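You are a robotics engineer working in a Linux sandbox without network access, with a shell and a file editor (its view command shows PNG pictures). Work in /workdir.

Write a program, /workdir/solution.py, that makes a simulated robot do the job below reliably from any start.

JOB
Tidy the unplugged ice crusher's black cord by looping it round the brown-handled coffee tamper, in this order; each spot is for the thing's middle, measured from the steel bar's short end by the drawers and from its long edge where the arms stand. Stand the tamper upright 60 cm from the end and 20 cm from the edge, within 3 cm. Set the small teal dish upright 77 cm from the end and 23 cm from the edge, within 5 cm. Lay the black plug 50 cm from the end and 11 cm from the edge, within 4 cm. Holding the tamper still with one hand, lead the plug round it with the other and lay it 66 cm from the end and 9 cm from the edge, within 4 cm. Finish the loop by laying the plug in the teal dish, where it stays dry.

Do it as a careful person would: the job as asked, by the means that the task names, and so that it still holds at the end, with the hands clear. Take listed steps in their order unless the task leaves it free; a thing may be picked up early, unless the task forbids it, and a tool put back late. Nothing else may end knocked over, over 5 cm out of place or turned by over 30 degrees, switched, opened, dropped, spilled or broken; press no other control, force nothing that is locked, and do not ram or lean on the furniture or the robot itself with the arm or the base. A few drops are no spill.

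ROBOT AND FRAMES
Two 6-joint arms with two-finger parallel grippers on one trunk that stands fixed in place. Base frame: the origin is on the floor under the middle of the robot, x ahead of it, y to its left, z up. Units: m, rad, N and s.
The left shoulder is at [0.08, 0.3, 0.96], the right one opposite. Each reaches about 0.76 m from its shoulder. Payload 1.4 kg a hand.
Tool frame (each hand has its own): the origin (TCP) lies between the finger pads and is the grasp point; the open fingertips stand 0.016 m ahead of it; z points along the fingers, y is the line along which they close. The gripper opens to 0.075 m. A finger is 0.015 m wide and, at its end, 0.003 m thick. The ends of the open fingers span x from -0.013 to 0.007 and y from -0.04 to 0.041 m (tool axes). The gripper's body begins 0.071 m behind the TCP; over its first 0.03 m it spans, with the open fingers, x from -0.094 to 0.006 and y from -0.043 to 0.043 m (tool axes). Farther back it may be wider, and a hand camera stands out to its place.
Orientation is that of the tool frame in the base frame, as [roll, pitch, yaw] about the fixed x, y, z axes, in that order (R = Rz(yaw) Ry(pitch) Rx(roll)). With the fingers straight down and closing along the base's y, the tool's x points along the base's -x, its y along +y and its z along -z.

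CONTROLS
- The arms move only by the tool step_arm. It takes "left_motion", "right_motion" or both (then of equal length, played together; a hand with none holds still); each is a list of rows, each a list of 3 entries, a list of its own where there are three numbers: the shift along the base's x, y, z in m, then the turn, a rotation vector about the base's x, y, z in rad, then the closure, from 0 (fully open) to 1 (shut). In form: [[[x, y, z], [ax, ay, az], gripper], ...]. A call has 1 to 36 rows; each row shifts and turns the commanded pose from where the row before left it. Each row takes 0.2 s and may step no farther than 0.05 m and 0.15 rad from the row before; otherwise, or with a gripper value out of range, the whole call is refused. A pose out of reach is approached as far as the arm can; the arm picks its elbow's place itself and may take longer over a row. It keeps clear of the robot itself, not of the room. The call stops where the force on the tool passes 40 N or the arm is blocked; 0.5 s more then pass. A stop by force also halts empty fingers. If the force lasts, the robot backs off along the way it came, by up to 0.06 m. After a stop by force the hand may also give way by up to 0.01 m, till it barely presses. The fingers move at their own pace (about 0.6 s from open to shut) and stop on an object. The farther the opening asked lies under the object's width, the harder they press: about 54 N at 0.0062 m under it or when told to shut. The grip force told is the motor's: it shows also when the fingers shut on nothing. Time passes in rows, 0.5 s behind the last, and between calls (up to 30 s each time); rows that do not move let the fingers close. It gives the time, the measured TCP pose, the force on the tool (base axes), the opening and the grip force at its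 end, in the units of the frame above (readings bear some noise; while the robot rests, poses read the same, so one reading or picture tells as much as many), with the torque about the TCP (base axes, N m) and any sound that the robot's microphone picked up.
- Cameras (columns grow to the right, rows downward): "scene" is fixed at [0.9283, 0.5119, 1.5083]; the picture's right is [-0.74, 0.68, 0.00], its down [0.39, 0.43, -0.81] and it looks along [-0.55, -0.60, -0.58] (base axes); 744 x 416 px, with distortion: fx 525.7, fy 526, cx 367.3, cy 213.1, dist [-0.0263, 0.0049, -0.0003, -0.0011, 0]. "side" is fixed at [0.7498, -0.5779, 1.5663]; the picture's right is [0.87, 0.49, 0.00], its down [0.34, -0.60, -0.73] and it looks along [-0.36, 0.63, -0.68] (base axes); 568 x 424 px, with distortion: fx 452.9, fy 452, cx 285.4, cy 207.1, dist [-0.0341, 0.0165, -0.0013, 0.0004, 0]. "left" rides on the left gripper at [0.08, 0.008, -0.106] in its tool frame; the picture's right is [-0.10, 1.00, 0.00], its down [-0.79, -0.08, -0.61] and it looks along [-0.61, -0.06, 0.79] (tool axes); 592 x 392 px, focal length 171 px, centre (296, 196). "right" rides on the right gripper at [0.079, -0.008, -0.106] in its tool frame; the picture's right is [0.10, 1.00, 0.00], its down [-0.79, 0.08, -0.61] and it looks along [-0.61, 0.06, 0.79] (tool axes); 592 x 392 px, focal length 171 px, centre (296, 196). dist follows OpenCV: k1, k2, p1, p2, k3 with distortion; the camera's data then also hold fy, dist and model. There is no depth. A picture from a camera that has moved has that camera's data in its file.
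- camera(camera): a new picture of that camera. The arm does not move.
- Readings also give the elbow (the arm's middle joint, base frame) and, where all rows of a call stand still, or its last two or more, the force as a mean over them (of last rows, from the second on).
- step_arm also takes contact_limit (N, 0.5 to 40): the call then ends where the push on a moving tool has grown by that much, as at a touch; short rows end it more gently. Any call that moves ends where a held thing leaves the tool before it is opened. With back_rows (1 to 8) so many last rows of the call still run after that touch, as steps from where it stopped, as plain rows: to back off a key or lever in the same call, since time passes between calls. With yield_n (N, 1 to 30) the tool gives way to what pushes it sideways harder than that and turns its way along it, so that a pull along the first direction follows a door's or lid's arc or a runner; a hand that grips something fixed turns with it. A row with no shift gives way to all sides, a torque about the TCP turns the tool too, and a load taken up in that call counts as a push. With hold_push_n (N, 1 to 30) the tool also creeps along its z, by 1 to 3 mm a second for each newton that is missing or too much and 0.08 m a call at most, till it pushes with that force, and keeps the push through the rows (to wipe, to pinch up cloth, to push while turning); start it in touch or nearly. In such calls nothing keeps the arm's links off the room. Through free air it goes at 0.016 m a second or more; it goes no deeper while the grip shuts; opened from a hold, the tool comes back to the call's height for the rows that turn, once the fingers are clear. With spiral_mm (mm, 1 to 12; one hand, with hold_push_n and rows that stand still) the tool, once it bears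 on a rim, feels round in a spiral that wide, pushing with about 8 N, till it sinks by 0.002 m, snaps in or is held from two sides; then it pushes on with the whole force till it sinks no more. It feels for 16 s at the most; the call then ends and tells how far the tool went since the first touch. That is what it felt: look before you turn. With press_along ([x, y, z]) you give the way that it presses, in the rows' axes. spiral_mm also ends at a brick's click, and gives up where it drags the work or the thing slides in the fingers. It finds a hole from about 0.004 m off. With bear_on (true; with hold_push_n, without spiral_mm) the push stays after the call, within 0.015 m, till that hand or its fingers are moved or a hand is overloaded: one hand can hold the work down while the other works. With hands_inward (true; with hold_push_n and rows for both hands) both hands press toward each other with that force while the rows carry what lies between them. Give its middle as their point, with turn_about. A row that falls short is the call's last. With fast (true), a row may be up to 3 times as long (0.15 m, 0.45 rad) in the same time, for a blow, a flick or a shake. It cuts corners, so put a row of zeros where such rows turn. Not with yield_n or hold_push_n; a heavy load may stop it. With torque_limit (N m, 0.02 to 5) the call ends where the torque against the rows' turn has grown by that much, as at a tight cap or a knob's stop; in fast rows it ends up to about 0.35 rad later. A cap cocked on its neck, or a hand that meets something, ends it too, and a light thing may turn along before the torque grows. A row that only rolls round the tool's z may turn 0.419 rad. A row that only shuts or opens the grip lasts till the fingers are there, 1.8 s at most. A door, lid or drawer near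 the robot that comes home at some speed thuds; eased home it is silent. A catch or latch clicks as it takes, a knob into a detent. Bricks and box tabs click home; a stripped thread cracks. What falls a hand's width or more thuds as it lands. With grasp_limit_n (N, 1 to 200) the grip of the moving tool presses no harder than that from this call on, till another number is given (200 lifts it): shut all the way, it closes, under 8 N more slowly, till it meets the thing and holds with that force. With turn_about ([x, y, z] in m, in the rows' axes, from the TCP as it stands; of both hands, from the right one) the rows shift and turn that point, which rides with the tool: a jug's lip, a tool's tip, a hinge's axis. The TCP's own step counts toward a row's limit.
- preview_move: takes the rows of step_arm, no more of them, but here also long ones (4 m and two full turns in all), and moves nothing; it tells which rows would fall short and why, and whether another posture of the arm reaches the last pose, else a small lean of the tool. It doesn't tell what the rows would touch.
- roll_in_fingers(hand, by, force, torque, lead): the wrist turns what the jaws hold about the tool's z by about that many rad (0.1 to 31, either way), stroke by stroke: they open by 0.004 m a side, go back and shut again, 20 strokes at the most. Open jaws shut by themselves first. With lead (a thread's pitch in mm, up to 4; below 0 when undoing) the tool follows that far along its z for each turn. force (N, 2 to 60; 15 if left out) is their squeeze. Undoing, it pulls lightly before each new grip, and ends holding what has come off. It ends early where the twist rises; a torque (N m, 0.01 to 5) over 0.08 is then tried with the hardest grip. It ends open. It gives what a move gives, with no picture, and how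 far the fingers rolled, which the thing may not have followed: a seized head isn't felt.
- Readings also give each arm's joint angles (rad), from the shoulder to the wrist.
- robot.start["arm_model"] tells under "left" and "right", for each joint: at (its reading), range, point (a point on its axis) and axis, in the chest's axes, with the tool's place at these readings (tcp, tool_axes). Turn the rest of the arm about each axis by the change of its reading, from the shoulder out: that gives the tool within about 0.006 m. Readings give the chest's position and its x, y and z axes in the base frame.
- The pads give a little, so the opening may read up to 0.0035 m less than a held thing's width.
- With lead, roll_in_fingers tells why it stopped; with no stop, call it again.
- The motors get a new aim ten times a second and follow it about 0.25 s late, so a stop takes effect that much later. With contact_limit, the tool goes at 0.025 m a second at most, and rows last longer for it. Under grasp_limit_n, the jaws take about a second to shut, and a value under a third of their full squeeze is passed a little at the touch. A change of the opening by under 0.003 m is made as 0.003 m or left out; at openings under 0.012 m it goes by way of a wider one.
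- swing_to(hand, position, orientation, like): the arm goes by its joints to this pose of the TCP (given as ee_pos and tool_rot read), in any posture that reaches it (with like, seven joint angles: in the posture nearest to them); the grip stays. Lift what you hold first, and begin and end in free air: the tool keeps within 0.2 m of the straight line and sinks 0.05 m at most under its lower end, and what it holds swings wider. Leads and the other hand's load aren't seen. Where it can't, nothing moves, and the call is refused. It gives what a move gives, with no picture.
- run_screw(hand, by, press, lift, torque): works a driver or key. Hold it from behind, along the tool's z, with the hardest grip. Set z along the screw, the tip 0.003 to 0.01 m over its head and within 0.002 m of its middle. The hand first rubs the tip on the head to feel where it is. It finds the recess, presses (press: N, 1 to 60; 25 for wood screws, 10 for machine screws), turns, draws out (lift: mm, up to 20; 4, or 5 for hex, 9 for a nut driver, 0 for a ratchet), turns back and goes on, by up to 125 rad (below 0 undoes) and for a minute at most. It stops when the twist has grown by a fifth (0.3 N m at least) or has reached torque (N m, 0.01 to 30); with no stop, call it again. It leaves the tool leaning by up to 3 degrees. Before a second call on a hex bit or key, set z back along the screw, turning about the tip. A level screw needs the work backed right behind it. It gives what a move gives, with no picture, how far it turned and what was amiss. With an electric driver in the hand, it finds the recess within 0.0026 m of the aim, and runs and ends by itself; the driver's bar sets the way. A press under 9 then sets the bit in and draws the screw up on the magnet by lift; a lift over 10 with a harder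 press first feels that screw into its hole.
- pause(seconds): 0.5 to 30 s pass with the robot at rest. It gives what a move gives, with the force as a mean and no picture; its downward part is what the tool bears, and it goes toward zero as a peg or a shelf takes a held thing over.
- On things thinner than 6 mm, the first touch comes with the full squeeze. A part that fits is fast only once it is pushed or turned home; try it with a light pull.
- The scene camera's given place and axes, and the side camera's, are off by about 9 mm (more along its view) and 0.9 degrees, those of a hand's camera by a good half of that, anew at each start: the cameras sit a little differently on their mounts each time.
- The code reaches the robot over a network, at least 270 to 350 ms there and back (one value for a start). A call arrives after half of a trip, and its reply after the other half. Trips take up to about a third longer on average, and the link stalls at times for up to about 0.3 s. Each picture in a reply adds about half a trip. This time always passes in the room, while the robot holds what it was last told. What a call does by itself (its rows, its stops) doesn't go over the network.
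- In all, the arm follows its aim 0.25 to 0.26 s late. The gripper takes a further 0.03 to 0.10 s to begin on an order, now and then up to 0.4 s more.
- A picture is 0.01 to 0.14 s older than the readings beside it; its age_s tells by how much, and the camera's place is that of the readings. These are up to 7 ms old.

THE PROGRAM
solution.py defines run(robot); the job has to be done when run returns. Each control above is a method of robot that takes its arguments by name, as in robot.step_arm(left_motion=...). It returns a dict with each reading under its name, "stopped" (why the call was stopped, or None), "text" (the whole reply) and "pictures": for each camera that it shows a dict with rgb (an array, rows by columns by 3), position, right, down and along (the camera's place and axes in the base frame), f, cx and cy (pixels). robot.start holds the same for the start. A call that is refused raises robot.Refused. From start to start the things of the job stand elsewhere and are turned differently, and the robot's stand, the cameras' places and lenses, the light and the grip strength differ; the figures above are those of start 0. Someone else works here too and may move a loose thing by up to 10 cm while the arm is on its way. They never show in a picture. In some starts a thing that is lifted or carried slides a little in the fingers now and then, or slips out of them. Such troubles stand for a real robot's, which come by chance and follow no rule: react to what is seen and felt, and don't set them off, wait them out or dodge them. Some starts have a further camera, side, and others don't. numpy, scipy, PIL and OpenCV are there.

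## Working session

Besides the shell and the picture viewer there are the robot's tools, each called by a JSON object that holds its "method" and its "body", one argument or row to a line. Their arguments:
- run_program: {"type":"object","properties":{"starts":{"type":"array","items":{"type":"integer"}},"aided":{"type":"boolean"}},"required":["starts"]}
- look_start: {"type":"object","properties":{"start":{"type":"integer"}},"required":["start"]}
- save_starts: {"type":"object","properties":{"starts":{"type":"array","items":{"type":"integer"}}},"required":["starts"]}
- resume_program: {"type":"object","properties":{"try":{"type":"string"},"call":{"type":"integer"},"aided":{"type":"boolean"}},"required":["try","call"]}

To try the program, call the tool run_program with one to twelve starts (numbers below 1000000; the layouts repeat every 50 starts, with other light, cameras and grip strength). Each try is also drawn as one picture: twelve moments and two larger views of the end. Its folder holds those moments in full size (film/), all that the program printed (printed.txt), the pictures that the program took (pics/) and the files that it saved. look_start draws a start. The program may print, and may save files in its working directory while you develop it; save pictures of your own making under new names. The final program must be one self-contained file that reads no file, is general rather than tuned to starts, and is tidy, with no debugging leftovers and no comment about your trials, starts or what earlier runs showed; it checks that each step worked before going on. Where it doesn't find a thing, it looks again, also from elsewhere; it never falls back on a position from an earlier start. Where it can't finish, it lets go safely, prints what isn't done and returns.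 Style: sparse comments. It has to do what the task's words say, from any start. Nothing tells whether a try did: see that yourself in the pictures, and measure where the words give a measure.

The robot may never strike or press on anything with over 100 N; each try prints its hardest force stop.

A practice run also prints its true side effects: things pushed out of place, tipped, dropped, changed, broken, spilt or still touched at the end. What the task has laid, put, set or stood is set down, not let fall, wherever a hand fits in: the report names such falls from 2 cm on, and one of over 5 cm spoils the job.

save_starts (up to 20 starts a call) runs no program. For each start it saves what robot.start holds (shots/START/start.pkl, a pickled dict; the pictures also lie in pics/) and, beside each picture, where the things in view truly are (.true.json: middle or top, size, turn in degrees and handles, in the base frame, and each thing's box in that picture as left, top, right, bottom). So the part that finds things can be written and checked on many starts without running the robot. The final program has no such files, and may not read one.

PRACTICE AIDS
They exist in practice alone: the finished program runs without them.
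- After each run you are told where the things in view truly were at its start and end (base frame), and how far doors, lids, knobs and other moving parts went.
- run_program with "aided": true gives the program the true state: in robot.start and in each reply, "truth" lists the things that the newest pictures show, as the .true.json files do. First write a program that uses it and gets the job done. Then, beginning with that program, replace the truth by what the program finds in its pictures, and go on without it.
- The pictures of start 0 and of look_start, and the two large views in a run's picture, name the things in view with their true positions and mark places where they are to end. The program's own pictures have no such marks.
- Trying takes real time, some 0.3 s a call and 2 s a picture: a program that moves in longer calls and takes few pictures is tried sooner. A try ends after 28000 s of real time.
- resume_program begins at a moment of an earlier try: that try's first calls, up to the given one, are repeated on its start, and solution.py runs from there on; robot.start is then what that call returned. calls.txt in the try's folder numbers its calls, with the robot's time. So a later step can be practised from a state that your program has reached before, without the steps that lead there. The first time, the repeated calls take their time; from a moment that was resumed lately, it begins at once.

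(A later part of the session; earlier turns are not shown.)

```bash
cd /workdir && cat src/g_job.py
```

```text
# ---------------------------------------------------------------- the job

TRAVEL, CARRY, CREEP = 0.035, 0.013, 0.008
# Places for the plug while the cord is made ready, well away from the job's spots.
HANDOVER, REST = (0.06, 0.75), (0.09, 0.58)
# Each thing's spot, how far from it the thing may be seen, and where it is aimed.
SPOTS = {"tamper": (TAMPER_SPOT, 0.018, TAMPER_SPOT), "dish": (DISH_SPOT, 0.034, (0.222, 0.778))}


class Job:
    def __init__(self, robot):
        self.rig = Rig(robot)
        self.left, self.right = self.arms = [self.rig.arms[side] for side in SIDES]
        self.world = World()
        self.things = self.world.things
        self.plan = Planner(self.world, self.rig.arms)
        self.eyes = Eyes(self.rig, self.plan)
        self.ready, self.done = False, 0
        _J[0] = self  #DEV

    def go(self, arm, p, R):
        for _ in range(3):
            if not self.rig.follow(arm, self.plan.route(arm, p, R), TRAVEL):
                return
        raise Trouble(f"the {arm.side} arm is blocked")

    def home(self, arm):
        pose = arm.outward(0.27, 10 if arm is self.left else -10, 1.1, 28)
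        if np.linalg.norm(arm.pose[0] - pose[0]) > 0.04:
            self.go(arm, *pose)

    # ---- looking

    def survey(self):
        self.things.clear()
        self.world.cord = None
        for arm in self.arms:
            p, R = arm.pose
            self.rig.straight(arm, np.r_[p[:2], max(0.97, p[2])], R, TRAVEL, tries=1)
        for reach, swing, z, tilt in ((0.3, 0, 1.11, 30), (0.27, 10, 1.16, 34), (0.28, -8, 1.07, 24)):
            for arm in self.arms:
                self.go(arm, *arm.outward(reach, swing - 10 * (arm is self.left), z, tilt))
            views = [self.eyes.view(arm) for arm in self.arms]
            p, R = self.right.outward(reach + 0.13, swing - 28, z, tilt + 4)
            self.go(self.right, p, R @ yawed(np.radians(80)))
            missing = self.eyes.survey(views, self.eyes.view(self.right))
            if not missing:
                return
        if missing != "jigger":
            raise Trouble(f"the {missing} was not found")

    def view_of(self, arm, points, far, had=()):
        self.go(arm, *self.eyes.vantage(arm, points, far, had))
        return self.eyes.view(arm)

    def find(self, arm, name):
        """Looks for a thing from where the hand is, then from one vantage after another."""
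        views = [self.eyes.view(arm)]
        for far, radius in ((0, 0.06), (0.22, 0.13), (0.24, 0.15), (0.33, 0.2), (0.4, 0.4), (0.45, 0.5)):
            if far:
                views.append(self.view_of(arm, around(self.things[name].at, 0.3 * far, 0.03), far, views))
                if name == "plug" and self.haul_in(arm, views[-2:]):
                    views = [self.eyes.view(arm)]
                    continue
            if self.eyes.update(views[-2:], name, radius):
                return self.things[name]
        raise Trouble(f"the {name} is not to be seen where it can be taken")

    def inspect(self, arm, *by_way_of):
        """Finds the plug from above and traces the cord if it shows; gives the last view."""
        world, views = self.world, []
        looks = [(0.34, 0)] * (1 if "plug" in self.things else 2) + [(0.32, 0.13), (0.28, 0.2), (0.3, 0.3), (0.42, 0.5)]
        for far, radius in looks:
            plug = self.things.get("plug")
            ends = np.array([plug.at if plug else world.spot((0.12, 0.42)), np.r_[world.anchor[:2] - [0.05, 0], TOP]])
            points = [around(at, 0.08, 0.04) for at in (*np.linspace(*ends, 3), *map(world.spot, by_way_of))]
            points += [] if by_way_of else [around(ends[0] + 0.03 * UP, 0.1, 0.04)]
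            views.append(self.view_of(arm, np.vstack(points), far, views))
            if radius and self.eyes.follow_cord(views[-3:], radius):
                break
        if "plug" not in self.things:
            raise Trouble("the plug was not found")
        SEE()  #DEV
        return views[-1]

    def looped(self, at):
        """Whether the cord, as far as it was seen, goes round a place the right way."""
        if self.world.cord is not None: NOTE("wrap", np.degrees(self.world.wrapped(at)).round(), apart(self.world.cord, at).min().round(3))  #DEV
        return self.world.cord is None or self.world.wrapped(at) > 0

    def review(self, view):
        """Finds tamper and dish in a view, and looks more closely at one that isn't seen on its spot."""
        for name in SPOTS:
            if not self.eyes.update([view], name, 0.04) or self.misplaced(name):
                self.home(self.right)
                self.go(self.left, *self.eyes.vantage(self.left, around(self.things[name].at, 0.1, 0.03), 0.26))
                self.find(self.left, name)

    def check(self, arm):
        """Checks the loop, and puts tamper and dish back if they have left their spots."""
        self.review(self.inspect(arm, (0.2, 0.45), (0.17, 0.66)))
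        self.home(self.right)
        if not self.looped(self.things["tamper"].at):
            self.ready, self.done = False, 0
            raise Trouble("the cord does not go round the tamper")
        for name in SPOTS:
            self.stand(name)

    def plug_in_dish(self):
        points, views = np.vstack([around(self.things[name].at, 0.1, 0.04) for name in ("dish", "dish", "tamper")]), []
        for far in (0.3, 0.32, 0.28):
            views.append(self.view_of(self.left, points, far, views))
            if len(views) == 1:
                self.review(views[0])
            elif self.eyes.on_rim(views[-2:]):
                break
            elif self.eyes.in_dish(views[-2:]):
                return True
        return False

    # ---- handling

    def grip(self, arm, move, force=200):
        """Closes in on a move's first pose; backs off again if the fingers shut on nothing."""
        self.rig.fingers(arm, move.opening)
        self.rig.straight(arm, *backed_off(move.p[0], move.R[0], 0.03), tries=1)
        self.rig.straight(arm, move.p[0], move.R[0])
        self.rig.fingers(arm, 0, force)
        arm.held = move.held
        self.eyes.view(arm)  #DEV
        if not arm.holds:
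            print("missed", _TAG[0], arm.width)  #DEV
            self.release(arm, move.opening)
            return False
        move.p = move.p + arm.pose[0] - move.p[0]
        return True

    def take(self, arm, name, planner, force=200):
        """Grips a thing as the planner says, after a close look, and gives the planned move."""
        self.world.misses = []
        for attempt in range(8):
            thing = self.things[name]
            move = planner(thing)
            if move is None and self.world.cord is not None:
                self.world.cord = None
                move = planner(thing)
            if move is None:
                raise NoMove(f"the {arm.side} hand can't move the {name}")
            NOTE("plan", name, arm.side, move.cost, "tilt", np.degrees(np.arccos(-move.R[0, 2, 2])), "y", move.R[0, :, 1])  #DEV
            self.go(arm, *backed_off(move.p[0], move.R[0]))
            near = arm.pose[0]
            seen = self.find(arm, name)
            shift = seen.centre - thing.centre
            askew = abs((seen.axes[:, 1] - thing.axes[:, 1]) @ move.R[0, :, 1]) if name == "plug" else 0
            if np.linalg.norm(shift) > 0.016 or askew > 0.4 + 0.1 * attempt:
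                continue
            move.p[:2] += shift * [1, 1, 0]
            if np.linalg.norm(arm.pose[0] - near) > 0.01:
                self.go(arm, *backed_off(move.p[0], move.R[0]))
            if self.grip(arm, move, force):
                return move
            self.world.misses.append(move.R[0])
            self.find(arm, name)
        raise Trouble(f"the {name} could not be gripped")

    def withdraw(self, arm, rise):
        p, R = arm.pose
        points = np.array([p, backed_off(p, R)[0]]) + rise * UP
        self.rig.follow(arm, (points, np.array([arm.leant(points[0], R) if rise else R, arm.leant(points[1], R)])), CARRY)

    def release(self, arm, opening, rise=0.0):
        self.rig.fingers(arm, opening)
        self.withdraw(arm, rise)
        self.rig.fingers(arm, OPEN)

    def carry(self, arm, name, path):
        """Tells whether the thing came along to the path's end."""
        stopped = (self.rig.follow(arm, path, CARRY, 5 if name == "plug" else 36)
                   or self.rig.straight(arm, path[0][-1], path[1][-1], tries=1))
        if stopped: print("carry", stopped[-30:])  #DEV
        return not stopped and arm.holds

    def put(self, arm, name, move, first=0, rise=0.0):
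        """Makes the rest of a move, or as much of it as goes, and sets the thing down."""
        last = len(move.p) - 1
        if first == 0:
            self.rig.straight(arm, move.p[1], move.R[1], tries=1)
        if arm.holds and self.carry(arm, name, move.part(first + 1, last - 1)):
            self.rig.straight(arm, move.p[last] - 0.002 * UP, move.R[last], CREEP, tries=2)
            self.leave(arm, name, move, last, rise)
        else:
            self.break_off(arm, name, move)

    def break_off(self, arm, name, move):
        """Ends a move early: what is still held goes back to the last free place on its way."""
        p, R = arm.pose
        last = (np.linalg.norm(move.p - p, axis=1) + 0.04 * np.linalg.norm(move.R - R, axis=(1, 2))).argmin()
        if arm.holds:
            back = max(k for k in range(last + 1) if k < 2 or self.world.free(self.things[name], move.track[k]))
            if back < last:
                self.rig.follow(arm, [part[::-1] for part in move.part(back, last - 1)], CARRY)
            last = back
            self.rig.straight(arm, np.r_[arm.pose[0][:2], move.p[last, 2] - move.track[last, 2] + TOP], arm.pose[1], CREEP, tries=2)
        self.leave(arm, name, move, last)

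    def leave(self, arm, name, move, index, rise=0.0):
        thing = self.things[name]
        SEE("down")  #DEV
        thing.at = np.r_[(move.track[index] + arm.pose[0] - move.p[index])[:2], TOP]
        if name == "plug":
            thing.twist += move.spins[index]
            self.world.cord = None
        self.release(arm, min(OPEN, arm.width + thing.release - thing.held), rise)

    def move(self, arm, name, planner):
        self.put(arm, name, self.take(arm, name, planner))
        return self.find(arm, name)

    def shift(self, name, goal):
        grasps = tamper_grasps if name == "tamper" else dish_grasps
        try:
            self.move(self.left, name, lambda thing: self.plan.transfer(self.left, thing, grasps(thing), goal))
        except NoMove:
            self.home(self.left)
            self.move(self.right, name, lambda thing: self.plan.transfer(self.right, thing, grasps(thing), goal))
            self.home(self.right)

    def row(self, plug, place, lift, wish, weight):
        """A point on the plug's way: where, how high, the turn to the cord's wished heading, and the weight of that wish."""
        return np.r_[self.world.spot(place) + lift * UP, np.radians(wish) - plug.twist, weight]

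    def leading(self, arm, *ways, floor=0.0, into=()):
        """A planner for the first of these ways that the arm can go."""
        def planner(plug):
            for way in ways:
                rows = [self.row(plug, *point) for point in way + [(way[-1][0], floor, *way[-1][2:])]]
                move = self.plan.lead(arm, plug, np.array([np.r_[plug.at, 0, 0], np.r_[plug.at[:2], rows[0][2], 0, 0]] + rows), into)
                if move:
                    return move
                NOTE("way fails")  #DEV
            return None
        return planner

    def haul_in(self, arm, views):
        """If the plug hangs over the bar's edge, lifts it back by its cord; tells whether it hung there."""
        world, cord = self.world, self.eyes.overhanging(views)
        if cord is None:
            return False
        bite = int(np.argmax(cord[:, 0] < world.lip + 0.05))
        at = np.r_[cord[bite, :2] + 0.07 * unit(cord[bite + 1] - cord[bite])[:2], TOP]
        tail = Thing("cord", at, middle=cord[bite], twist=winding(cord[:bite + 1]), bite=bite)
        along = np.clip(world.measures(at)[1], 0.55, 0.68)
        world.cord, world.misses, self.things["plug"] = cord, [], Thing("plug", at, twist=tail.twist)
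        move = self.leading(arm, *([((depth, along), 0.14, -60, 0.3)] for depth in (0.13, 0.09)), floor=0.03)(tail)
        print("haul", arm.side, move and move.cost)  #DEV
        if move:
            move.p[0, 2] -= 0.007
            self.go(arm, *backed_off(move.p[0], move.R[0]))
            if self.grip(arm, move):
                self.put(arm, "plug", move)
        world.cord = None
        return True

    # ---- making the cord ready

    def park_tamper(self):
        world, tamper = self.world, self.things["tamper"]
        places = world.spot((0, 0)) + grid(np.arange(0.08, 0.3, 0.02), np.arange(0.8, 1.1, 0.02), [0])
        cost = (apart(places, tamper.at) + 0.5 * apart(places, world.spot(TAMPER_SPOT))
                + 5 * np.maximum(0.13 - apart(places, self.things["dish"].at), 0)
                + 5 * np.maximum(0.19 - apart(places, world.spot(HANDOVER)), 0)
                + 5 * np.maximum(0.26 - apart(places, world.spot(TAMPER_SPOT)), 0)
                + 3 * np.maximum(apart(places, self.left.base) - 0.6, 0))
        for _ in range(4):
            if apart(self.things["tamper"].at, places[cost.argmin()]) > 0.04:
                self.shift("tamper", places[cost.argmin()])
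        self.home(self.left)

    def drawing(self, arm, plug):
        """Plans how to pinch the cord short of the plug and draw the plug out by it."""
        cord, moves = self.world.cord, []
        for bite in range(LINKS - 4, 10, -3) if cord is not None else ():
            tail = replace(plug, name="cord", twist=winding(cord[:bite + 1]), bite=bite)
            wish = np.clip(0, *np.degrees(tail.twist) + [-150, 60])
            move = self.leading(arm, [((0.07, 0.52), 0.02, wish, 0.3)], [((0.12, 0.48), 0.02, wish, 0.3)])(tail)
            if move:
                move.cost += 30 + 0.6 * (LINKS - bite)
                move.p[0, 2] -= 0.007 * (cord[bite, 2] < TOP + 0.012)
                NOTE("bite", bite, move.cost)  #DEV
                moves.append(move)
        return cheapest(moves)

    def unwinding(self, arm):
        """A planner that pulls the cord out, turns the plug against its curl and lays it between the arms."""
        def planner(plug):
            twist, (depth, along) = np.degrees(plug.twist), self.world.measures(plug.at)
            most, wish = (max(twist - 230, -60), max(twist - 170, 0 if twist > 40 else -30)) if twist > -30 else (max(twist, -30),) * 2
            if along > 0.58:
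                ways = [[(-0.08, 0.66 if arm is self.left else 0.58)] * 2, [(-0.06, 0.7)] * 2]
            elif twist > 40:
                start = [(0.14, 0.41)] * int(depth > 0.2 and twist > 200)
                ways = [start + [(0.02, 0.47), (-0.1, 0.52), (-0.1, 0.56)], start + [(0.03, 0.52), (-0.07, 0.62), (-0.08, 0.68)]]
            else:
                ways = [[(0.04, 0.6)]]
            ways = [[(place, 0.025, most, 0.3) for place in way] + [(HANDOVER, 0.022, wish, 0.8)] for way in ways]
            return cheapest([self.leading(arm, *ways)(plug), self.drawing(arm, plug)])
        return planner

    def stretching(self, plug):
        """Plans how the left hand pulls the cord out and gives it back, while the right one's fingertips press a bight into it."""
        anchor, rest, best = self.world.anchor, [(REST, 0.015, -60, 0.6)], (0.012, None)
        for direction in np.radians([163, 156, 149]):
            way = [(self.world.measures(anchor + (CORD + RELIEF) * heading(direction)), 0.02, -45, 1), ((0.13, 0.61), 0.02, -70, 0.6)]
            move = self.leading(self.left, way + [((0.16, 0.57), 0.02, -70, 0.2)] + rest, way + rest,
                                [way[0], ((0.08, 0.6), 0.02, -70, 0.6)] + rest)(plug)
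            if move is None:
                continue
            taut, bent = move.marks[2:4]
            index = np.r_[taut, taut, taut:bent + 1, bent]
            ends = (move.track + RELIEF * heading(plug.twist + move.spins))[index]
            span, near, far = apart(ends, anchor), 0.21, np.linspace(0.19, 0.18, len(index))
            angle = np.arccos(np.clip((near ** 2 + span ** 2 - far ** 2) / (2 * near * span), -1, 1))
            tips = anchor + near * heading(bearing(ends - anchor) + angle)
            tips[:2] = anchor + near * heading(bearing(ends[0] - anchor) - 0.35)
            tips[-1] += 0.05 * unit(unit(anchor - tips[-1]) + unit(ends[-1] - tips[-1]))
            tips[:, 2] = TOP + 0.07 * (np.arange(len(tips)) == 0)
            gap, move.poke = self.plan.poke(self.right, tips, (move.p[index], move.R[index]))
            if gap > 0.022:
                return move
            best = max(best, (gap, move), key=lambda option: option[0])
        return best[1]

    def hand_over(self):
        for attempt in range(7):
            plug = self.things["plug"]
            if plug.twist < np.radians(80 + 12 * attempt) and self.world.measures(plug.at)[1] > 0.56 and self.stretching(plug):
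                return
            TAG(f"hand{attempt}")  #DEV
            moves = {arm: self.unwinding(arm)(plug) for arm in (self.right, self.left)[:1 + (attempt > 0)]}
            arm = min(moves, key=lambda arm: moves[arm].cost if moves[arm] else np.inf)
            with suppress(NoMove):
                self.move(arm, "plug", self.unwinding(arm))
            self.inspect(arm)
            self.home(arm)
        raise Trouble("the cord could not be unwound")

    def press_bight(self, move):
        """Sets the right hand's shut fingertips on the bar beyond the taut cord, and draws them across as the left gives way."""
        left, right, rig = self.left, self.right, self.rig
        p, R = move.poke
        aim = p[1] - 0.014 * UP
        rig.straight(right, p[1] + 0.025 * UP, R[1], tries=1)
        rig.straight(right, aim, R[1], CREEP, tries=1)
        NOTE("over", right.pose[0][2] - aim[2])  #DEV
        rig.straight(right, right.pose[0] + max(right.pose[0][2] - aim[2] - 0.007, 0) * UP, R[1], CREEP, tries=1)
        p[:, 2] += right.pose[0][2] - p[1, 2]
        stopped = rig.together({right: (p[2:-1], R[2:-1]), left: move.part(*move.marks[2:4])}, 0.011)
        NOTE("lag", right.pose[0] - p[-2], left.pose[0] - move.p[move.marks[3]], stopped)  #DEV
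        SEE("push")  #DEV
        loose = right.pose[0] + p[-1] - p[-2] + 0.012 * UP
        rig.straight(right, loose, right.leant(loose + 0.04 * UP, R[-1], 0.012), within=0.025, tries=2)
        self.withdraw(right, 0.04)

    def bend_cord(self):
        left, right, rig = self.left, self.right, self.rig
        move = self.take(left, "plug", self.stretching)
        reached = move.marks[2]
        move.p[reached] += 0.015 * unit((move.track[reached] - self.world.anchor) * [1, 1, 0])
        if not self.carry(left, "plug", move.part(1, reached)):
            self.break_off(left, "plug", move)
            return
        SEE("taut")  #DEV
        self.world.straightened = True
        plug = self.things.pop("plug")
        try:
            rig.fingers(right, 0, 10)
            with suppress(Trouble):
                self.go(right, *(poses[0] for poses in move.poke))
                self.press_bight(move)
                reached = move.marks[3]
            self.home(right)
            rig.fingers(right, OPEN)
        finally:
            self.things["plug"] = plug
            self.put(left, "plug", move, reached)

    def match_arms(self, by_left, by_right):
        """Takes up the difference between the two hands' sightings of one thing."""
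        offset = (by_left - by_right) * [0.4, 0.7, 0]
        NOTE("offset", offset)  #DEV
        if apart(by_left, by_right) < 0.022:
            self.left.offset += offset
            for name in SPOTS:
                self.things[name].at = self.things[name].at - offset

    def make_bight(self):
        """Lays the cord so that it passes the tamper's spot on the side toward the short end."""
        world, spot = self.world, self.world.spot(TAMPER_SPOT)
        for _ in range(4):
            self.hand_over()
            TAG("bend")  #DEV
            self.bend_cord()
            seen = self.find(self.left, "plug").at
            self.home(self.left)
            self.inspect(self.right, (0.2, 0.4))
            self.home(self.right)
            if world.cord is None:
                if apart(seen, world.spot(REST)) < 0.05:
                    return
            elif self.looped(spot) and apart(world.cord, spot).min() > 0.04:
                return self.match_arms(seen, self.things["plug"].at)
        raise Trouble("the cord could not be laid round the tamper's spot")

    # ---- the steps

    def misplaced(self, name):
        return apart(self.things[name].at, self.world.spot(SPOTS[name][0])) > SPOTS[name][1]

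    def stand(self, name):
        for _ in range(5):
            if not self.misplaced(name):
                return
            self.shift(name, self.world.spot(SPOTS[name][2]))
        raise Trouble(f"the {name} is not on its spot")

    def miss(self, spot):
        return self.world.measures(self.things["plug"].at) - spot

    def lay_at(self, spot, aim, ways):
        """Lays the plug with the right hand, and again while it isn't seen on the spot."""
        with suppress(NoMove):
            for attempt in range(4):
                self.move(self.right, "plug", self.leading(self.right, *ways(aim)))
                miss = self.miss(spot)
                SEE()  #DEV
                if np.linalg.norm(miss) < 0.024 + 0.003 * attempt:
                    return
                aim = aim - np.clip(0.5 * miss, -0.02, 0.02) * (np.linalg.norm(miss) < 0.07)

    def lay_first(self):
        def ways(aim):
            return [[(over, 0.015, -50, 0.05), (aim, 0.012, -50, 0.3)] for over in ((0.225, 0.435), (0.2, 0.44), (0.16, 0.46))]
        self.home(self.left)
        self.lay_at(FIRST_SPOT, np.array([0.115, 0.495]), ways)
        if np.linalg.norm(self.miss(FIRST_SPOT)) > 0.033:
            raise Trouble("the plug could not be laid on its first spot")
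        self.check(self.right)

    def hold_tamper(self, aims):
        """Takes hold of the tamper; gives the first aim for the plug at which both hands have room."""
        chosen = None

        def planner(tamper):
            nonlocal chosen
            if self.misplaced("tamper"):
                return None
            holds = [(self.plan.hold(self.left, tamper, self.right, self.row(self.things["plug"], aim, 0, -65, 1.5)), aim, rank)
                     for rank, aim in enumerate(aims)]
            hold, chosen, _ = min((h for h in holds if h[0]), key=lambda h: h[0].cost + 1.2 * h[2], default=(None,) * 3)
            return hold

        for _ in range(3):
            self.stand("tamper")
            try:
                self.take(self.left, "tamper", planner, 20)
                return np.array(chosen)
            except NoMove:
                continue
        raise Trouble("the tamper could not be held")

    def lead_round(self):
        def ways(aim):
            start = [((0.085, 0.58), 0.012, -60, 0.1)] * int(self.world.measures(self.things["plug"].at)[1] < 0.56)
            return [start + detour + [(aim, 0.012, -65, 0.5)] for detour in ([(aim + (-0.05, 0.01), 0.012, -60, 0.1)], [])]
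        aims = np.array([(0.078, 0.664), (0.07, 0.653), (0.072, 0.64)])
        for _ in range(3):
            aim = self.hold_tamper(aims)
            NOTE("aim", aim)  #DEV
            self.lay_at(SECOND_SPOT, aim, ways)
            self.home(self.right)
            self.release(self.left, OPEN)
            self.check(self.left)
            miss = self.miss(SECOND_SPOT)
            if np.linalg.norm(miss) < 0.032:
                return
            aims -= np.clip(0.5 * miss, -0.015, 0.015) * (np.linalg.norm(miss) < 0.07)
            self.lay_first()
        raise Trouble("the plug could not be laid on its second spot")

    def lay_in_dish(self):
        def planner(plug):
            way = [((0.15, 0.75), 0.045, -90, 0.2), (self.world.measures(self.things["dish"].at), 0.045, -115, 1.5)]
            return self.leading(self.left, way, way[1:], floor=DISH_FLOOR + 0.008, into=("dish",))(plug)
        for _ in range(5):
            if "plug" in self.things:
                self.put(self.left, "plug", self.take(self.left, "plug", planner), rise=0.025)
            inside = self.plug_in_dish()
            SEE()  #DEV
            if inside:
                self.things.pop("plug", None)
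            else:
                self.inspect(self.left)
            if not self.looped(self.things["tamper"].at):
                raise Trouble("the cord does not go round the tamper")
            if inside and not any(map(self.misplaced, SPOTS)):
                return
            for name in SPOTS:
                self.stand(name)
        raise Trouble("the plug is not in the dish")

    def attempt(self, arm):
        """Looks at everything afresh, and goes on from the first step that isn't done."""
        steps = [lambda: self.stand("tamper"), lambda: self.stand("dish"), self.lay_first, self.lead_round, self.lay_in_dish]
        self.survey()
        if self.done < 4:
            TAG("start")  #DEV
            self.inspect(arm)
        for arm in self.arms:
            self.home(arm)
        if not self.ready:
            TAG("park")  #DEV
            self.park_tamper()
            self.make_bight()
            self.ready = True
        for step in steps[self.done:]:
            TAG(("tamper", "dish", "S3", "S4", "S5")[self.done])  #DEV
            step()
            self.done += 1

    def stand_clear(self):
        for arm in self.arms:
            if arm.closure > 0:
                self.release(arm, OPEN)
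        for arm in self.arms:
            self.home(arm)


STEPS = ("stand the tamper", "set the dish", "lay the plug on its first spot", "lead it round the tamper", "lay it in the dish")


def run(robot):
    job = Job(robot)
    for arm in (job.right, job.left, job.right):
        for part in (lambda: job.attempt(arm), job.stand_clear):
            try:
                part()
            except (Trouble, robot.Refused) as trouble:
                print("Stopped:", trouble)
        if job.done == len(STEPS):
            return
    print("Not done:", "; ".join(STEPS[job.done:]))
```

```bash
cd /workdir && cat src/f_eyes.py
```

```text
# ---------------------------------------------------------------- finding things

def lathe(*profile):
    ring = heading(np.radians(np.arange(0, 360, 15)))
    rings = [(radius * ring + z * UP) / 1000 for z, radius in profile]
    return [np.vstack(pair) for pair in zip(rings, rings[1:])]


# The outlines of each round thing, as heights and radii in mm.
SHAPES = {"tamper": [lathe((13, 13), (40, 10), (69, 18.6), (88, 11)), lathe((0, 27.5), (13, 27.5))],
          "dish": [lathe((0, 29), (36, 45)), lathe((35.9, 45), (36, 45))],
          "jigger": [lathe((0, 21.5), (31, 12), (86, 24))]}
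# How much redder than the top round it each one shows.
TINTS = {"tamper": (-0.3, 0.3), "dish": (-1.0, -0.15), "jigger": (0.25, 1.0)}
PLUG_BOX, PLUG_BEVEL = np.array([0.0143, 0.0164, 0.0086]), 0.003
PLUG_TURNS = Rotation.from_euler("ZXY", grid(np.arange(0, 360, 30), [-80, -55, -28, 0, 25], np.arange(0, 360, 30)), degrees=True).as_matrix()
# The straight edges of the crusher, from the middle of its front's foot.
CRUSHER_EDGES = np.array([[(0, -85, z), (0, 85, z)] for z in (2, 16, 150, 230)]
                         + [[(0, y, z), (0, y, z + 120)] for y in (-89, 89) for z in (20, 160)]
                         + [[(5, y, z), (190, y, z)] for y in (-90, 90) for z in (2, 14)]) / 1000


def around(at, radius, step):
    places = at + grid(*[np.arange(-radius, radius + step / 2, step)] * 2, [0])
    return places[apart(places, at) < radius + step]


def bar_edge(view, starts, along):
    """The last of these parallel lines on the bar's top that is an edge."""
    fit, clear = view.straightness(starts[:, None] + np.linspace(0, 1, 120)[:, None] * along, view.edges)
    fit = (fit * clear).sum(1) / np.maximum(clear.sum(1), 40)
    peaks = np.flatnonzero((fit == ndimage.maximum_filter1d(fit, 7)) & (fit > np.maximum(0.7 * ndimage.maximum_filter1d(fit, 61), 0.31)))
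    return starts[max(peaks[peaks > peaks[-1] - 9], key=fit.__getitem__)] if len(peaks) else None


def find_crusher(views, places):
    points = np.linspace(CRUSHER_EDGES[:, 0], CRUSHER_EDGES[:, 1], 10, axis=1)

    def scores(places, yaw, fields):
        fits = [view.straightness(places[:, None, None] + points @ yawed(yaw).T, edges) for view, edges in zip(views, fields)]
        return sum((fit * clear).sum((1, 2)) for fit, clear in fits) / (sum(clear.sum((1, 2)) for _, clear in fits) + 40)

    near = around(places[scores(places, 0.0, [view.blurred(1.2) for view in views]).argmax()], 0.015, 0.002)
    fits = np.array([scores(near, yaw, [view.edges for view in views]) for yaw in np.radians(np.arange(-12, 13, 2))])
    return near[fits.max(0).argmax()], fits.max()


class Outline:
    """A shape's outlines in a view, pinned at its distance so that they can be tried at places near by."""

    def __init__(self, view, shape, at, axes=np.eye(3), count=72):
        shape = [[part @ axes.T + at for part in parts] for parts in shape]
        pixels, normals, lengths = zip(*(view.outline(parts, count // (1 + k)) for k, parts in enumerate(shape)))
        normals, middle = np.vstack(normals), np.concatenate(shape[0]).mean(0) - view.origin
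        rays = view.rays(np.vstack(pixels) - 0.35 * normals)
        self.view, self.features = view, np.hstack([0.6 * doubled(normals), 0.4 * normals])
        self.points = view.origin + rays * (middle @ middle / (rays @ middle))[:, None] - at
        self.length = lengths[0] / view.scale(at)

    def fit(self, places, edges):
        pixels = self.view.project(places[:, None] + self.points)
        clear = self.view.sample(self.view.clear, pixels)
        fit = np.einsum("pnk,nk->pn", self.view.sample(edges, pixels), self.features)
        return (fit * clear).sum(1) / np.maximum(clear.sum(1), 0.85 * len(self.points))


def sighted(view, at, across, deep, count):
    """Places round a point, spread across the line of sight and along it."""
    ray = unit(at - view.origin)
    side = unit(np.cross(ray, view.axes[1]))
    steps = grid(*[np.linspace(-across, across, count)] * 2, [-deep, 0, deep])
    return at + steps @ np.array([side, np.cross(ray, side), ray])


def redness(view, points):
    shade = view.sample(view.shade, view.project(points))
    return np.median(shade[:, 0] - shade[:, 1])


def find_round(view, name, places, step):
    """The best fit of a round thing's shape and colour at these places."""
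    soft, scores = view.blurred(np.clip(0.002 * view.scale(places.mean(0)), 1, 2.5)), np.zeros(len(places))
    cells = np.floor(places / (14 * step)) @ [1, 1000, 0]
    for cell in np.unique(cells):
        inside = cells == cell
        scores[inside] = Outline(view, SHAPES[name], places[inside].mean(0), count=48).fit(places[inside], soft)
    found = []
    for _ in range(5):
        at = places[scores.argmax()]
        scores[apart(places, at) < 0.02] = -1
        for across, edges in ((0.005, soft), (0.002, soft), (0.002, view.edges), (0.001, view.edges)):
            near = sighted(view, at, across, 1.5 * across, 7)
            fit = Outline(view, SHAPES[name], at).fit(near, edges) - 0.012 * ((near[:, 2] - TOP) / 0.003) ** 2
            at = near[fit.argmax()]
        ring = heading(np.radians(np.arange(0, 360, 20)))
        inner = 0.03 * ring + 0.034 * UP if name == "dish" else np.outer(np.linspace(0.04, 0.075, 9), UP)
        tint = redness(view, at + inner) - redness(view, at + 0.075 * ring)
        found.append((fit.max() - max(TINTS[name][0] - tint, tint - TINTS[name][1], 0), at))
    return max(found, key=lambda option: option[0])


class PlugModel:
    """The plug as rods: its body's bevelled edges, its pins, and the sleeve and cord that leave along -y."""

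    def __init__(self):
        rods = []
        for along in range(3):
            for signs in grid([-1, 1], [-1, 1]):
                faces = np.delete(np.eye(3), along, 0) * signs[:, None]
                rods.append((faces.sum(0) * PLUG_BOX, np.eye(3)[along], PLUG_BOX[along] + 0.001, PLUG_BEVEL, faces, 4, 1, 1))
        for side in (-1, 1):
            faces = np.zeros((2, 3))
            rods += [((x, 0, -0.022), side * UP, 0.009, 0.002, faces, 3, 1, 0) for x in (-0.0095, 0.0095)]
            rods += [((0, y, 0), (0, side, 0), 0.006, radius, faces, 2, 1, 1) for y, radius in ((-0.027, 0.0052), (-0.04, 0.0035))]
        points = [(middle + np.multiply(along, half * (2 * k + 1 - count) / count), along, radius, faces, weight * 2 * half / count, dark)
                  for middle, along, half, radius, faces, count, weight, dark in rods for k in range(count)]
        self.points, self.along, self.radii, self.faces, self.weights, self.dark = map(np.array, zip(*points))
        self.body = self.faces.any((1, 2))

    @staticmethod
    def height(axes):
        """The height of its middle when it rests in these attitudes."""
        up = axes[..., 2, :]
        return np.maximum(np.abs(up) @ PLUG_BOX + PLUG_BEVEL, 0.031 * up[..., 2] + 0.0105 * np.abs(up[..., 0]))

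    def template(self, view, middles, axes):
        """Pixels on its edges in these poses, what the picture should show there, and their weights."""
        rays = unit(self.points - np.einsum("hij,hi->hj", axes, view.origin - middles)[:, None])
        normals = np.cross(self.along, rays)
        seen = np.linalg.norm(normals, axis=-1)
        outward = self.faces.sum(1)
        normals *= np.where((normals * outward).sum(-1) < 0, -1, 1)[..., None] / np.maximum(seen, 1e-6)[..., None]
        facing = (np.einsum("nfk,hnk->hnf", self.faces, rays) < 0).sum(-1)
        points = self.points + np.where((facing == 2)[..., None], 0.7 * outward, normals) * self.radii[:, None]
        ends = (np.array([-1, 1])[:, None, None, None] * (PLUG_BOX + 0.002) - points) / np.where(rays == 0, 1e-9, rays)
        enters, leaves = ends.min(0).max(-1), ends.max(0).min(-1)
        shown = np.where(self.body, facing == 1, enters > leaves) * 1.0
        inner = np.where(self.body, 0.45 * (facing == 2), 0.6 * ((enters < leaves) & (enters > 0)))
        placed = middles[:, None] + points @ axes.transpose(0, 2, 1)
        pixels = view.project(placed)
        across = unit((view.project(placed + 0.001 * self.along @ axes.transpose(0, 2, 1)) - pixels)[..., ::-1] * [-1, 1])
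        across *= np.sign((across * (view.project(placed + 0.001 * normals @ axes.transpose(0, 2, 1)) - pixels)).sum(-1))[..., None]
        dark, weights = (0.4 * shown * self.dark)[..., None], self.weights * seen * (shown + inner)
        weights /= weights.sum(1, keepdims=True) ** 0.5 * 0.2 ** 0.5
        return pixels - 1.1 * dark * across, np.concatenate([(1 - dark) * doubled(across), dark * across], -1) * weights[..., None]


PLUG = PlugModel()


def blobs(view, edges, centres):
    """How much the picture shows a dark spot of the plug's size at these points."""
    sight = unit(centres - view.origin)
    side = unit(np.cross(sight, view.axes[1]))
    ring = heading(np.radians(np.arange(0, 360, 18)))[:, :2] @ np.stack([side, np.cross(sight, side)], 1)
    spokes = view.project(centres[:, None, None] + np.linspace(0.012, 0.028, 7)[:, None, None] * ring[:, None])
    uphill = (view.sample(edges, spokes)[..., 2:] * unit(spokes[:, -1:] - spokes[:, :1])).sum(-1).max(1)
    return np.sqrt(np.maximum(uphill, 0)).mean(1)


def rough_poses(view, edges, centre, floor):
    """For each of the plug's attitudes, its best middle near the line of sight to a point, and the fit there."""
    pixels, features = PLUG.template(view, np.tile(centre, (len(PLUG_TURNS), 1)), PLUG_TURNS)
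    rays = sighted(view, centre, 0.009, 0, 7)[::3] - view.origin
    stretch = np.clip((floor + PLUG.height(PLUG_TURNS)[:, None] - view.origin[2]) / np.minimum(rays[:, 2], -0.01), 0.7, 1.5)
    pixels = view.project(view.origin + rays)[:, None] + (pixels - view.project(centre))[:, None] / stretch[..., None, None]
    fits = np.einsum("hsnk,hnk->hs", view.sample(edges, pixels), features)
    pick = fits.argmax(1)
    return view.origin + stretch[np.arange(len(pick)), pick, None] * rays[pick], fits.max(1)


def find_plug(views, places, lip, twist):
    """The best fit of the plug near these places in all views together: its score, its middle and its axes."""
    centres, floor = places + 0.025 * UP, places[0, 2]
    soft = [view.blurred(np.clip(0.0016 * view.scale(centres.mean(0)), 0.8, 2.5)) for view in views]
    sharp = [view.blurred(0.5) for view in views]
    clear = [cv2.GaussianBlur(view.clear, (0, 0), 0.014 * view.scale(centres.mean(0))) for view in views]

    def pooled(values, middles):
        shown = sum(view.sample(share, view.project(middles)) for view, share in zip(views, clear))
        return sum(values) / np.maximum(shown, min(len(views), 1.25))

    def likely(middles, axes):
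        gap = (middles[:, 2] - PLUG.height(axes) - floor) / (0.012 if floor > TOP else 0.003)
        odds = -0.022 * np.log1p(gap ** 2) - 0.004 * np.minimum(gap, 0) ** 2 + 0.05 * (np.minimum(axes[:, 2, 2], 0.7) - 0.7)
        odds -= 0.1 * np.clip((lip + 0.012 - middles[:, 0]) / 0.015, 0, 1)
        return odds if twist is None else odds - 0.012 * np.minimum(wrap(bearing(-axes[..., 1]) - twist) ** 2 / 0.3, 4)

    def score(middles, axes, fields):
        templates = [PLUG.template(view, middles, axes) for view in views]
        fits = [(view.sample(edges, pixels) * features).sum((1, 2)) for view, edges, (pixels, features) in zip(views, fields, templates)]
        return pooled(fits, middles) + likely(middles, axes)

    spots = pooled([blobs(view, edges, centres) for view, edges in zip(views, soft)], centres)
    sight = unit(centres - views[-1].origin) * np.linalg.norm(centres.mean(0) - views[-1].origin)
    tries, best = [], spots.max()
    while len(tries) < 4 + min(len(places) // 1200, 8) and spots.max() >= 0.7 * best:
        tries.append(centres[spots.argmax()])
        spots[np.linalg.norm(sight - sight[spots.argmax()], axis=1) < 0.016] = -1
    options = []
    for centre in tries:
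        poses = []
        for view, edges in zip(views, soft):
            middles, fits = rough_poses(view, edges, centre, floor)
            order = np.argsort(-fits - likely(middles, PLUG_TURNS))[:40]
            poses.append((middles[order], PLUG_TURNS[order]))
        middles, axes = map(np.concatenate, zip(*poses))
        order = np.argsort(-score(middles, axes, soft))[:max(48 // len(tries), 8)]
        options.append((middles[order], axes[order]))
    middles, axes = map(np.concatenate, zip(*options))
    scores, rng = np.zeros(len(axes)), np.random.default_rng(0)
    for keep, spread, fields in ((len(axes), 1.0, soft), (20, 0.7, soft), (10, 0.5, sharp), (4, 0.25, sharp)):
        order = np.argsort(-scores)[:keep]
        middles, axes = middles[order], axes[order]
        for _ in range(5):
            steps = spread * rng.normal(size=(keep, 30, 7)) * (rng.random((keep, 30, 7)) < 0.5) * (np.arange(30) > 0)[:, None]
            deeper = 0.04 * steps[..., 3:4] * (middles - views[rng.integers(len(views))].origin)[:, None]
            tried = (middles[:, None] + 0.0015 * steps[..., :3] + deeper).reshape(-1, 3)
            turned = (turn(0.15 * steps[..., 4:]) @ axes[:, None]).reshape(-1, 3, 3)
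            fits = score(tried, turned, fields)
            pick = fits.reshape(keep, 30).argmax(1) + 30 * np.arange(keep)
            scores, middles, axes = fits[pick], tried[pick], turned[pick]
    return scores.max(), middles[scores.argmax()], axes[scores.argmax()]


def darker(view, points, along):
    """How much these points look like a dark cord that runs this way, from about 0 to 1."""
    across = np.cross(along, unit(points - view.origin))
    pixels = view.project(points)
    aside = view.project(points + 0.0065 * unit(across)) - pixels
    aside *= np.maximum(2.6 / np.maximum(np.linalg.norm(aside, axis=-1, keepdims=True), 0.1), 1)
    middle, *sides = view.sample(view.shade[..., 1], np.array([pixels, pixels + aside, pixels - aside]))
    depth, clear = np.minimum(*sides) - middle, view.sample(view.clear, pixels)
    seen = np.maximum(depth / (np.abs(depth) + 0.1), -0.2) * np.minimum(1.4 * np.linalg.norm(across, axis=-1), 1)
    return clear * seen + (1 - clear) * 0.25


def trace_cord(views, plug, anchor):
    """The cord's likeliest course from the crusher to the plug's middle."""
    step, bends = CORD / LINKS, grid([-0.55, -0.33, -0.15, 0, 0.15, 0.33, 0.55], [-0.3, 0, 0.3])
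    ways = -pointing(*np.radians(grid(np.arange(0, 360, 8), np.arange(0, 125, 12)).T))[..., 2]
    points, scores = plug + RELIEF * ways, np.zeros(len(ways))
    history = [(np.zeros(len(ways), int), points)]
    for left in step * np.arange(LINKS)[::-1]:
        side = unit(np.cross(UP, ways + 1e-6))
        turned = unit(ways[:, None] + bends @ np.stack([side, np.cross(ways, side)], 1))
        turned[..., 2] = np.maximum(turned[..., 2], np.minimum(TOP + 0.0035 - points[:, 2:], 0) / step)
        came, turned = np.repeat(np.arange(len(ways)), len(bends)), unit(turned.reshape(-1, 3))
        ends = points[came] + step * turned
        gains = np.mean([darker(view, ends - share * step * turned, turned) for view in views for share in (0, 0.5)], 0)
        gains = np.minimum(gains, np.where((ends[:, 0] > anchor[0] - 0.012) & (np.abs(ends[:, 1] - anchor[1] - 0.07) < 0.09), 0.2, 1))
        scores = scores[came] + gains - 1.0 * ((turned - ways[came]) ** 2).sum(1) - 2 * np.minimum(ends[:, 2] - TOP, 0.08)
        last = min(left, 0.03)
        short = np.linalg.norm(anchor - [last, 0, 0] - ends, axis=1) - (left - last)
        promise = scores - 120 * np.maximum(short - 0.012, 0) + 2 * turned[:, 0] * (left < 0.02)
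        order = np.argsort(-promise)[:12000]
        cells = np.round(np.c_[ends[order] / [0.004, 0.004, 0.008], 3 * turned[order]]) @ (211.0 ** np.arange(6))
        order = order[np.sort(np.unique(cells, return_index=True)[1])[:2000]]
        points, ways, scores = ends[order], turned[order], scores[order]
        history.append((came[order], points))
    k, course = 0, []
    for came, points in reversed(history):
        course.append(points[k])
        k = came[k]
    return np.array(course + [plug])


def borne_out(views, course):
    """How well the pictures show the weakest third of a course."""
    points, shifts = course[:-1], grid(*[np.linspace(-0.004, 0.004, 5)] * 2)
    along = unit(np.gradient(points, axis=0))
    seen = [darker(view, points + (shifts @ view.axes[:2])[:, None], along) for view in views]
    return np.sort(ndimage.uniform_filter1d(seen, 7).max(1).mean(0))[:LINKS // 3 + 1].mean()


def filled(view, dish):
    """How much the dish's middle is darker than its wall and of another colour."""
    ring = heading(np.radians(np.arange(0, 360, 10)))
    middle, wall, top = (view.sample(view.shade, view.project(points + 0.03 * UP))
                         for points in (around(dish, 0.026, 0.002), dish + 0.033 * ring, dish + 0.063 * ring))
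    limit = 0.45 * np.percentile(wall[:, 0] - wall[:, 1], 30) + 0.55 * np.median(top[:, 0] - top[:, 1])
    return np.median(wall[:, 1]) - np.percentile(middle[:, 1], 8) + np.mean(middle[:, 0] - middle[:, 1] > limit)


# The scores from which a fit counts.
SURE = {"tamper": 0.25, "dish": 0.22, "jigger": 0.3, "plug": 0.3, "crusher": 0.12, "cord": 0.39, "overhang": 0.55}
BALL = unit(grid(*[[-1.0, 0, 1]] * 3))


class Eyes:
    def __init__(self, rig, plan):
        self.rig, self.plan, self.world, self.things = rig, plan, plan.world, plan.world.things
        self.cameras = {arm: Camera(arm, rig.robot.start["pictures"][side]) for side, arm in rig.arms.items()}
        LOG("start", None, 0, rig.robot.start)  #DEV

    def view(self, arm):
        view = self.cameras[arm].view(self.rig.picture(arm.side))
        mate = self.rig.arms[SIDES[arm.side == "left"]]
        for centre, radius in zip(*mate.balls(*mate.pose, mate.width)):
            view.hide(centre + 0.85 * radius * BALL)
        KEEP(view, arm)  #DEV
        return view

    def without(self, view, names):
        view = copy.copy(view)
        view.clear = view.clear.copy()
        for name in self.things.keys() & names:
            for part in sum(SHAPES[name], []):
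                view.hide(part + self.things[name].at)
        return view

    def vantage(self, arm, points, far, had=()):
        """A pose from which the hand's camera looks steeply down on these points, apart from the views it has had."""
        at, camera = points.mean(0), self.cameras[arm]
        swing, steep = np.radians(grid(np.arange(-80, 81, 16), np.arange(8, 66, 7))).T
        tilt, lean, roll = np.radians(grid(np.arange(4, 61, 8), (-24, 0, 24), np.arange(-100, 101, 20))).T
        lens = at - far * pointing(bearing(at - arm.base) + swing, steep)[..., 2]
        R = yawed(bearing(lens - arm.base))[:, None] @ (pointing(0.0, tilt) @ turn(np.outer(lean, [1, 0, 0])) @ yawed(roll))
        p = lens[:, None] - apply(R, camera.blank.origin)
        cost = 2.5 * steep ** 2 + 30 * np.maximum(lens[:, 0] - self.world.crusher[0] + 0.08, 0)
        for view in had:
            cost += 2 * np.exp(-(np.linalg.norm(lens - view.origin, axis=1) / (0.28 * far)) ** 2)
        mate = self.rig.arms[SIDES[arm.side == "left"]]
        centres, radii = mate.balls(*mate.pose, mate.width)
        line_of_sight = np.linspace(at, lens, 12, axis=1).reshape(-1, 3)
        cost += 60 * np.maximum(0.03 - (distance.cdist(line_of_sight, centres) - radii).min(1).reshape(-1, 12).min(1), 0)
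        cost = cost[:, None] + 0.12 * roll ** 2 + lean ** 2 + 60 * np.maximum(TOP + 0.11 - p[..., 2], 0)
        live = (arm.joints(p, R)[1] > 0) & (cost < cost.min() + 8)
        p, R, cost = p[live], R[live], cost[live]
        cost += 22 * (1 - camera.blank.sample(camera.blank.clear, camera.blank.project((points - p[:, None]) @ R)).mean(1))
        order = np.argsort(cost)[:2500]
        p, R, cost = p[order], R[order], cost[order] + self.plan.strain(arm, p[order], R[order], OPEN)
        if cost.min(initial=np.inf) < 9 or far > 0.6:
            return p[cost.argmin()], R[cost.argmin()]
        return self.vantage(arm, points, far + 0.05, had)

    def places(self, view, near, radius):
        """Places on the bar within a radius that this view looks down on, and their spacing."""
        step = np.clip(0.011 * np.linalg.norm(near - view.origin), 0.0025, 0.005)
        places = around(near, radius, step)
        return places[(places[:, 0] > self.world.lip - 0.01) & (self.world.off_crusher(places) > 0.012)
                      & (unit(places - view.origin)[:, 2] < -0.33)
                      & (np.abs(view.project(places + 0.025 * UP) - view.centre) < view.centre).all(1)], step

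    def branch(self, twist, near):
        """A twist near the expected one; a cord that has been pulled straight holds no full turn."""
        near = -1.2 if self.world.straightened else 1.4 if near is None else near
        return near + wrap(twist - near)

    def sight(self, views, name, near, radius, twist=None):
        """The best fit of a thing within a radius of a place: of a round thing in the last view, of the plug in all."""
        view = views[-1]
        places, step = self.places(view, near, radius)
        if name == "plug" and near[2] <= TOP:
            places = places[(apart(places, self.things["dish"].at) > 0.04) & (apart(places, self.things["tamper"].at) > 0.04)]
        if not len(places):
            return Thing(name, near, 0.0)
        if name != "plug":
            score, at = find_round(view, name, places, step)
            return Thing(name, np.r_[at[:2] - 0.0025 * unit(at - view.origin)[:2], TOP], score)
        score, middle, axes = find_plug([self.without(view, {"tamper", "jigger"}) for view in views], places, self.world.lip, twist)
        middle = middle - 0.002 * unit(middle - view.origin)
        twist = self.branch(bearing(-axes[:, 1]), twist)
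        foot = max(middle[2] - PLUG.height(axes), TOP) if near[2] > TOP else TOP
        return Thing(name, np.r_[middle[:2] - 0.0095 * axes[:2, 2], foot], score + 0.08 * (len(views) > 1), middle, axes, twist)

    def update(self, views, name, radius):
        """Looks for a thing where it should be, then farther off; tells whether it is seen."""
        old = self.things[name]
        found = self.sight(views, name, old.at, 0.035, old.twist)
        found.score += 0.05 * (apart(found.at, old.at) < 0.014)
        if found.score < SURE[name] + 0.08:
            afar = self.sight(views, name, old.at, radius, old.twist)
            afar.score -= 0.04 * (apart(afar.at, old.at) > 0.04)
            found = max(found, afar, key=lambda thing: thing.score)
        SAW(found, old)  #DEV
        if found.score > SURE[name]:
            self.things[name] = found
            if name == "plug" and apart(found.at, old.at) > 0.025:
                self.world.cord = None
        return found.score > SURE[name]

    def survey(self, views, corner):
        """Finds the bar's edges and what stands on it in a view from each hand and one of its corner; names what is missing."""
        world = self.world
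        lips = [bar_edge(view, grid(np.arange(0.2, 0.62, 0.001), [view.origin[1] - 0.3], [TOP]), [0, 0.6, 0]) for view in views + [corner]]
        NOTE("lips", lips)  #DEV
        lips = np.array([lip[0] for lip in lips if lip is not None])
        agreeing = (np.abs(lips[:, None] - lips) < 0.015).sum(1) > 1
        if not agreeing.any():
            return "bar's long edge"
        world.lip = lips[agreeing].mean()
        end = bar_edge(corner, grid([world.lip + 0.02], np.arange(-1, -0.3, 0.001), [TOP]), [0.4, 0, 0])
        if end is None:
            return "bar's short end"
        world.end = end[1]
        if _TRUTH: NOTE("edges err", (1000 * (np.array([world.lip + 0.36, world.end + 1.143]) - _TRUTH["steel bar top"]["top"][:2])).round())  #DEV
        crusher, score = find_crusher(views, world.spot((0, 0)) + grid(np.arange(0.1, 0.55, 0.005), np.arange(0.2, 1.1, 0.005), [0]))
        if score < SURE["crusher"]:
            return "ice crusher"
        world.crusher = crusher
        for name in SHAPES:
            for view in views:
                found = self.sight([view], name, np.r_[world.lip + 0.1, view.origin[1], TOP], 0.42)
                if found.score > (self.things[name].score if name in self.things else SURE[name]):
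                    self.things[name] = found
            if name in self.things: SAW(self.things[name], None)  #DEV
        return next((name for name in SHAPES if name not in self.things), None)

    def follow_cord(self, views, radius):
        """Finds the plug and the cord's course to it; tells whether the pictures bear them out."""
        world, first = self.world, "plug" not in self.things
        world.cord = None
        if first:
            plug = self.sight(views, "plug", np.r_[world.anchor[:2], TOP], CORD + 0.05)
            SAW(plug, None)  #DEV
            if plug.score < SURE["plug"]:
                return False
        elif self.update(views, "plug", radius):
            plug = self.things["plug"]
        else:
            return False
        masked = [self.without(view, SHAPES) for view in views]
        course = trace_cord(masked, plug.middle, world.anchor)
        twist, support = self.branch(winding(course), winding(course)), borne_out(masked, course)
        NOTE("cord", round(support, 2), round(np.degrees(twist)), "plug", round(np.degrees(plug.twist)))  #DEV
        SAW(plug, None, course)  #DEV
        if support > 0.2:
            self.things["plug"] = plug
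        overrules = not first and abs(twist - plug.twist) > np.pi
        if support < SURE["cord"] + 0.04 * overrules or not -3 < twist < 6.8:
            return False
        if abs(wrap(plug.twist - twist)) > 0.8:
            plug = self.sight(views, "plug", plug.at, 0.015, twist)
        plug.twist = self.branch(plug.twist, twist)
        self.things["plug"], world.cord = plug, course
        return True

    def overhanging(self, views):
        """The cord's course, made straight, if it runs out over the bar's edge."""
        world, views = self.world, [self.without(view, SHAPES) for view in views]
        crossings = grid([world.lip], world.anchor[1] + np.arange(-0.3, 0.3, 0.002), [TOP + 0.0035])
        ways = heading(np.radians(np.arange(-48, 49, 4)))[:, None]
        points = crossings[:, None, None] + np.linspace(0.008, 0.08, 12)[:, None] * ways
        seen = np.array([darker(view, points, ways) for view in views])
        fits = np.minimum(seen[..., :4].mean(-1), seen.mean(-1))
        agreed = ndimage.maximum_filter1d(fits, 5, axis=1).min(0)
        i, j = np.unravel_index((agreed + 0.1 * fits[-1]).argmax(), agreed.shape)
        NOTE("overhang", agreed[i, j], world.measures(crossings[i]))  #DEV
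        if agreed[i, j] < SURE["overhang"]:
            return None
        corners = np.array([world.anchor, points[i, j, -1], crossings[i] - CORD * ways[j, 0]])
        lengths = np.r_[0, np.cumsum(np.linalg.norm(np.diff(corners, axis=0), axis=1))]
        return np.stack([np.interp(np.arange(LINKS + 2) * CORD / LINKS, lengths, column) for column in corners.T], 1)

    def on_rim(self, views):
        """Whether the plug sits on the dish's rim; if so, it is noted there."""
        dish = self.things["dish"].at
        plug = self.sight(views, "plug", dish + 0.015 * UP, 0.045, -2.0)
        SAW(plug, None)  #DEV
        if plug.score < SURE["plug"] or apart(plug.at, dish) + 2 * max(plug.middle[2] - TOP - 0.036, 0) < 0.034:
            return False
        self.things["plug"] = plug
        return True

    def in_dish(self, views):
        """Whether something dark lies in the dish, and the cord runs in over its rim."""
        dish, views = self.things["dish"].at, [self.without(view, SHAPES) for view in views]
        course = trace_cord(views, dish + 0.025 * UP, self.world.anchor)
        self.world.cord = course if borne_out(views, course) > SURE["cord"] else None
        near, along = np.abs(apart(course, dish) - 0.068) < 0.023, unit(np.gradient(course, axis=0))
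        rim = np.mean([darker(view, course[near], along[near]) for view in views])
        inside = np.mean([filled(view, dish) for view in views])
        NOTE("rim", rim, "inside", inside, "support", borne_out(views, course))  #DEV
        return rim + min(inside, 0.9) > 1.05
```

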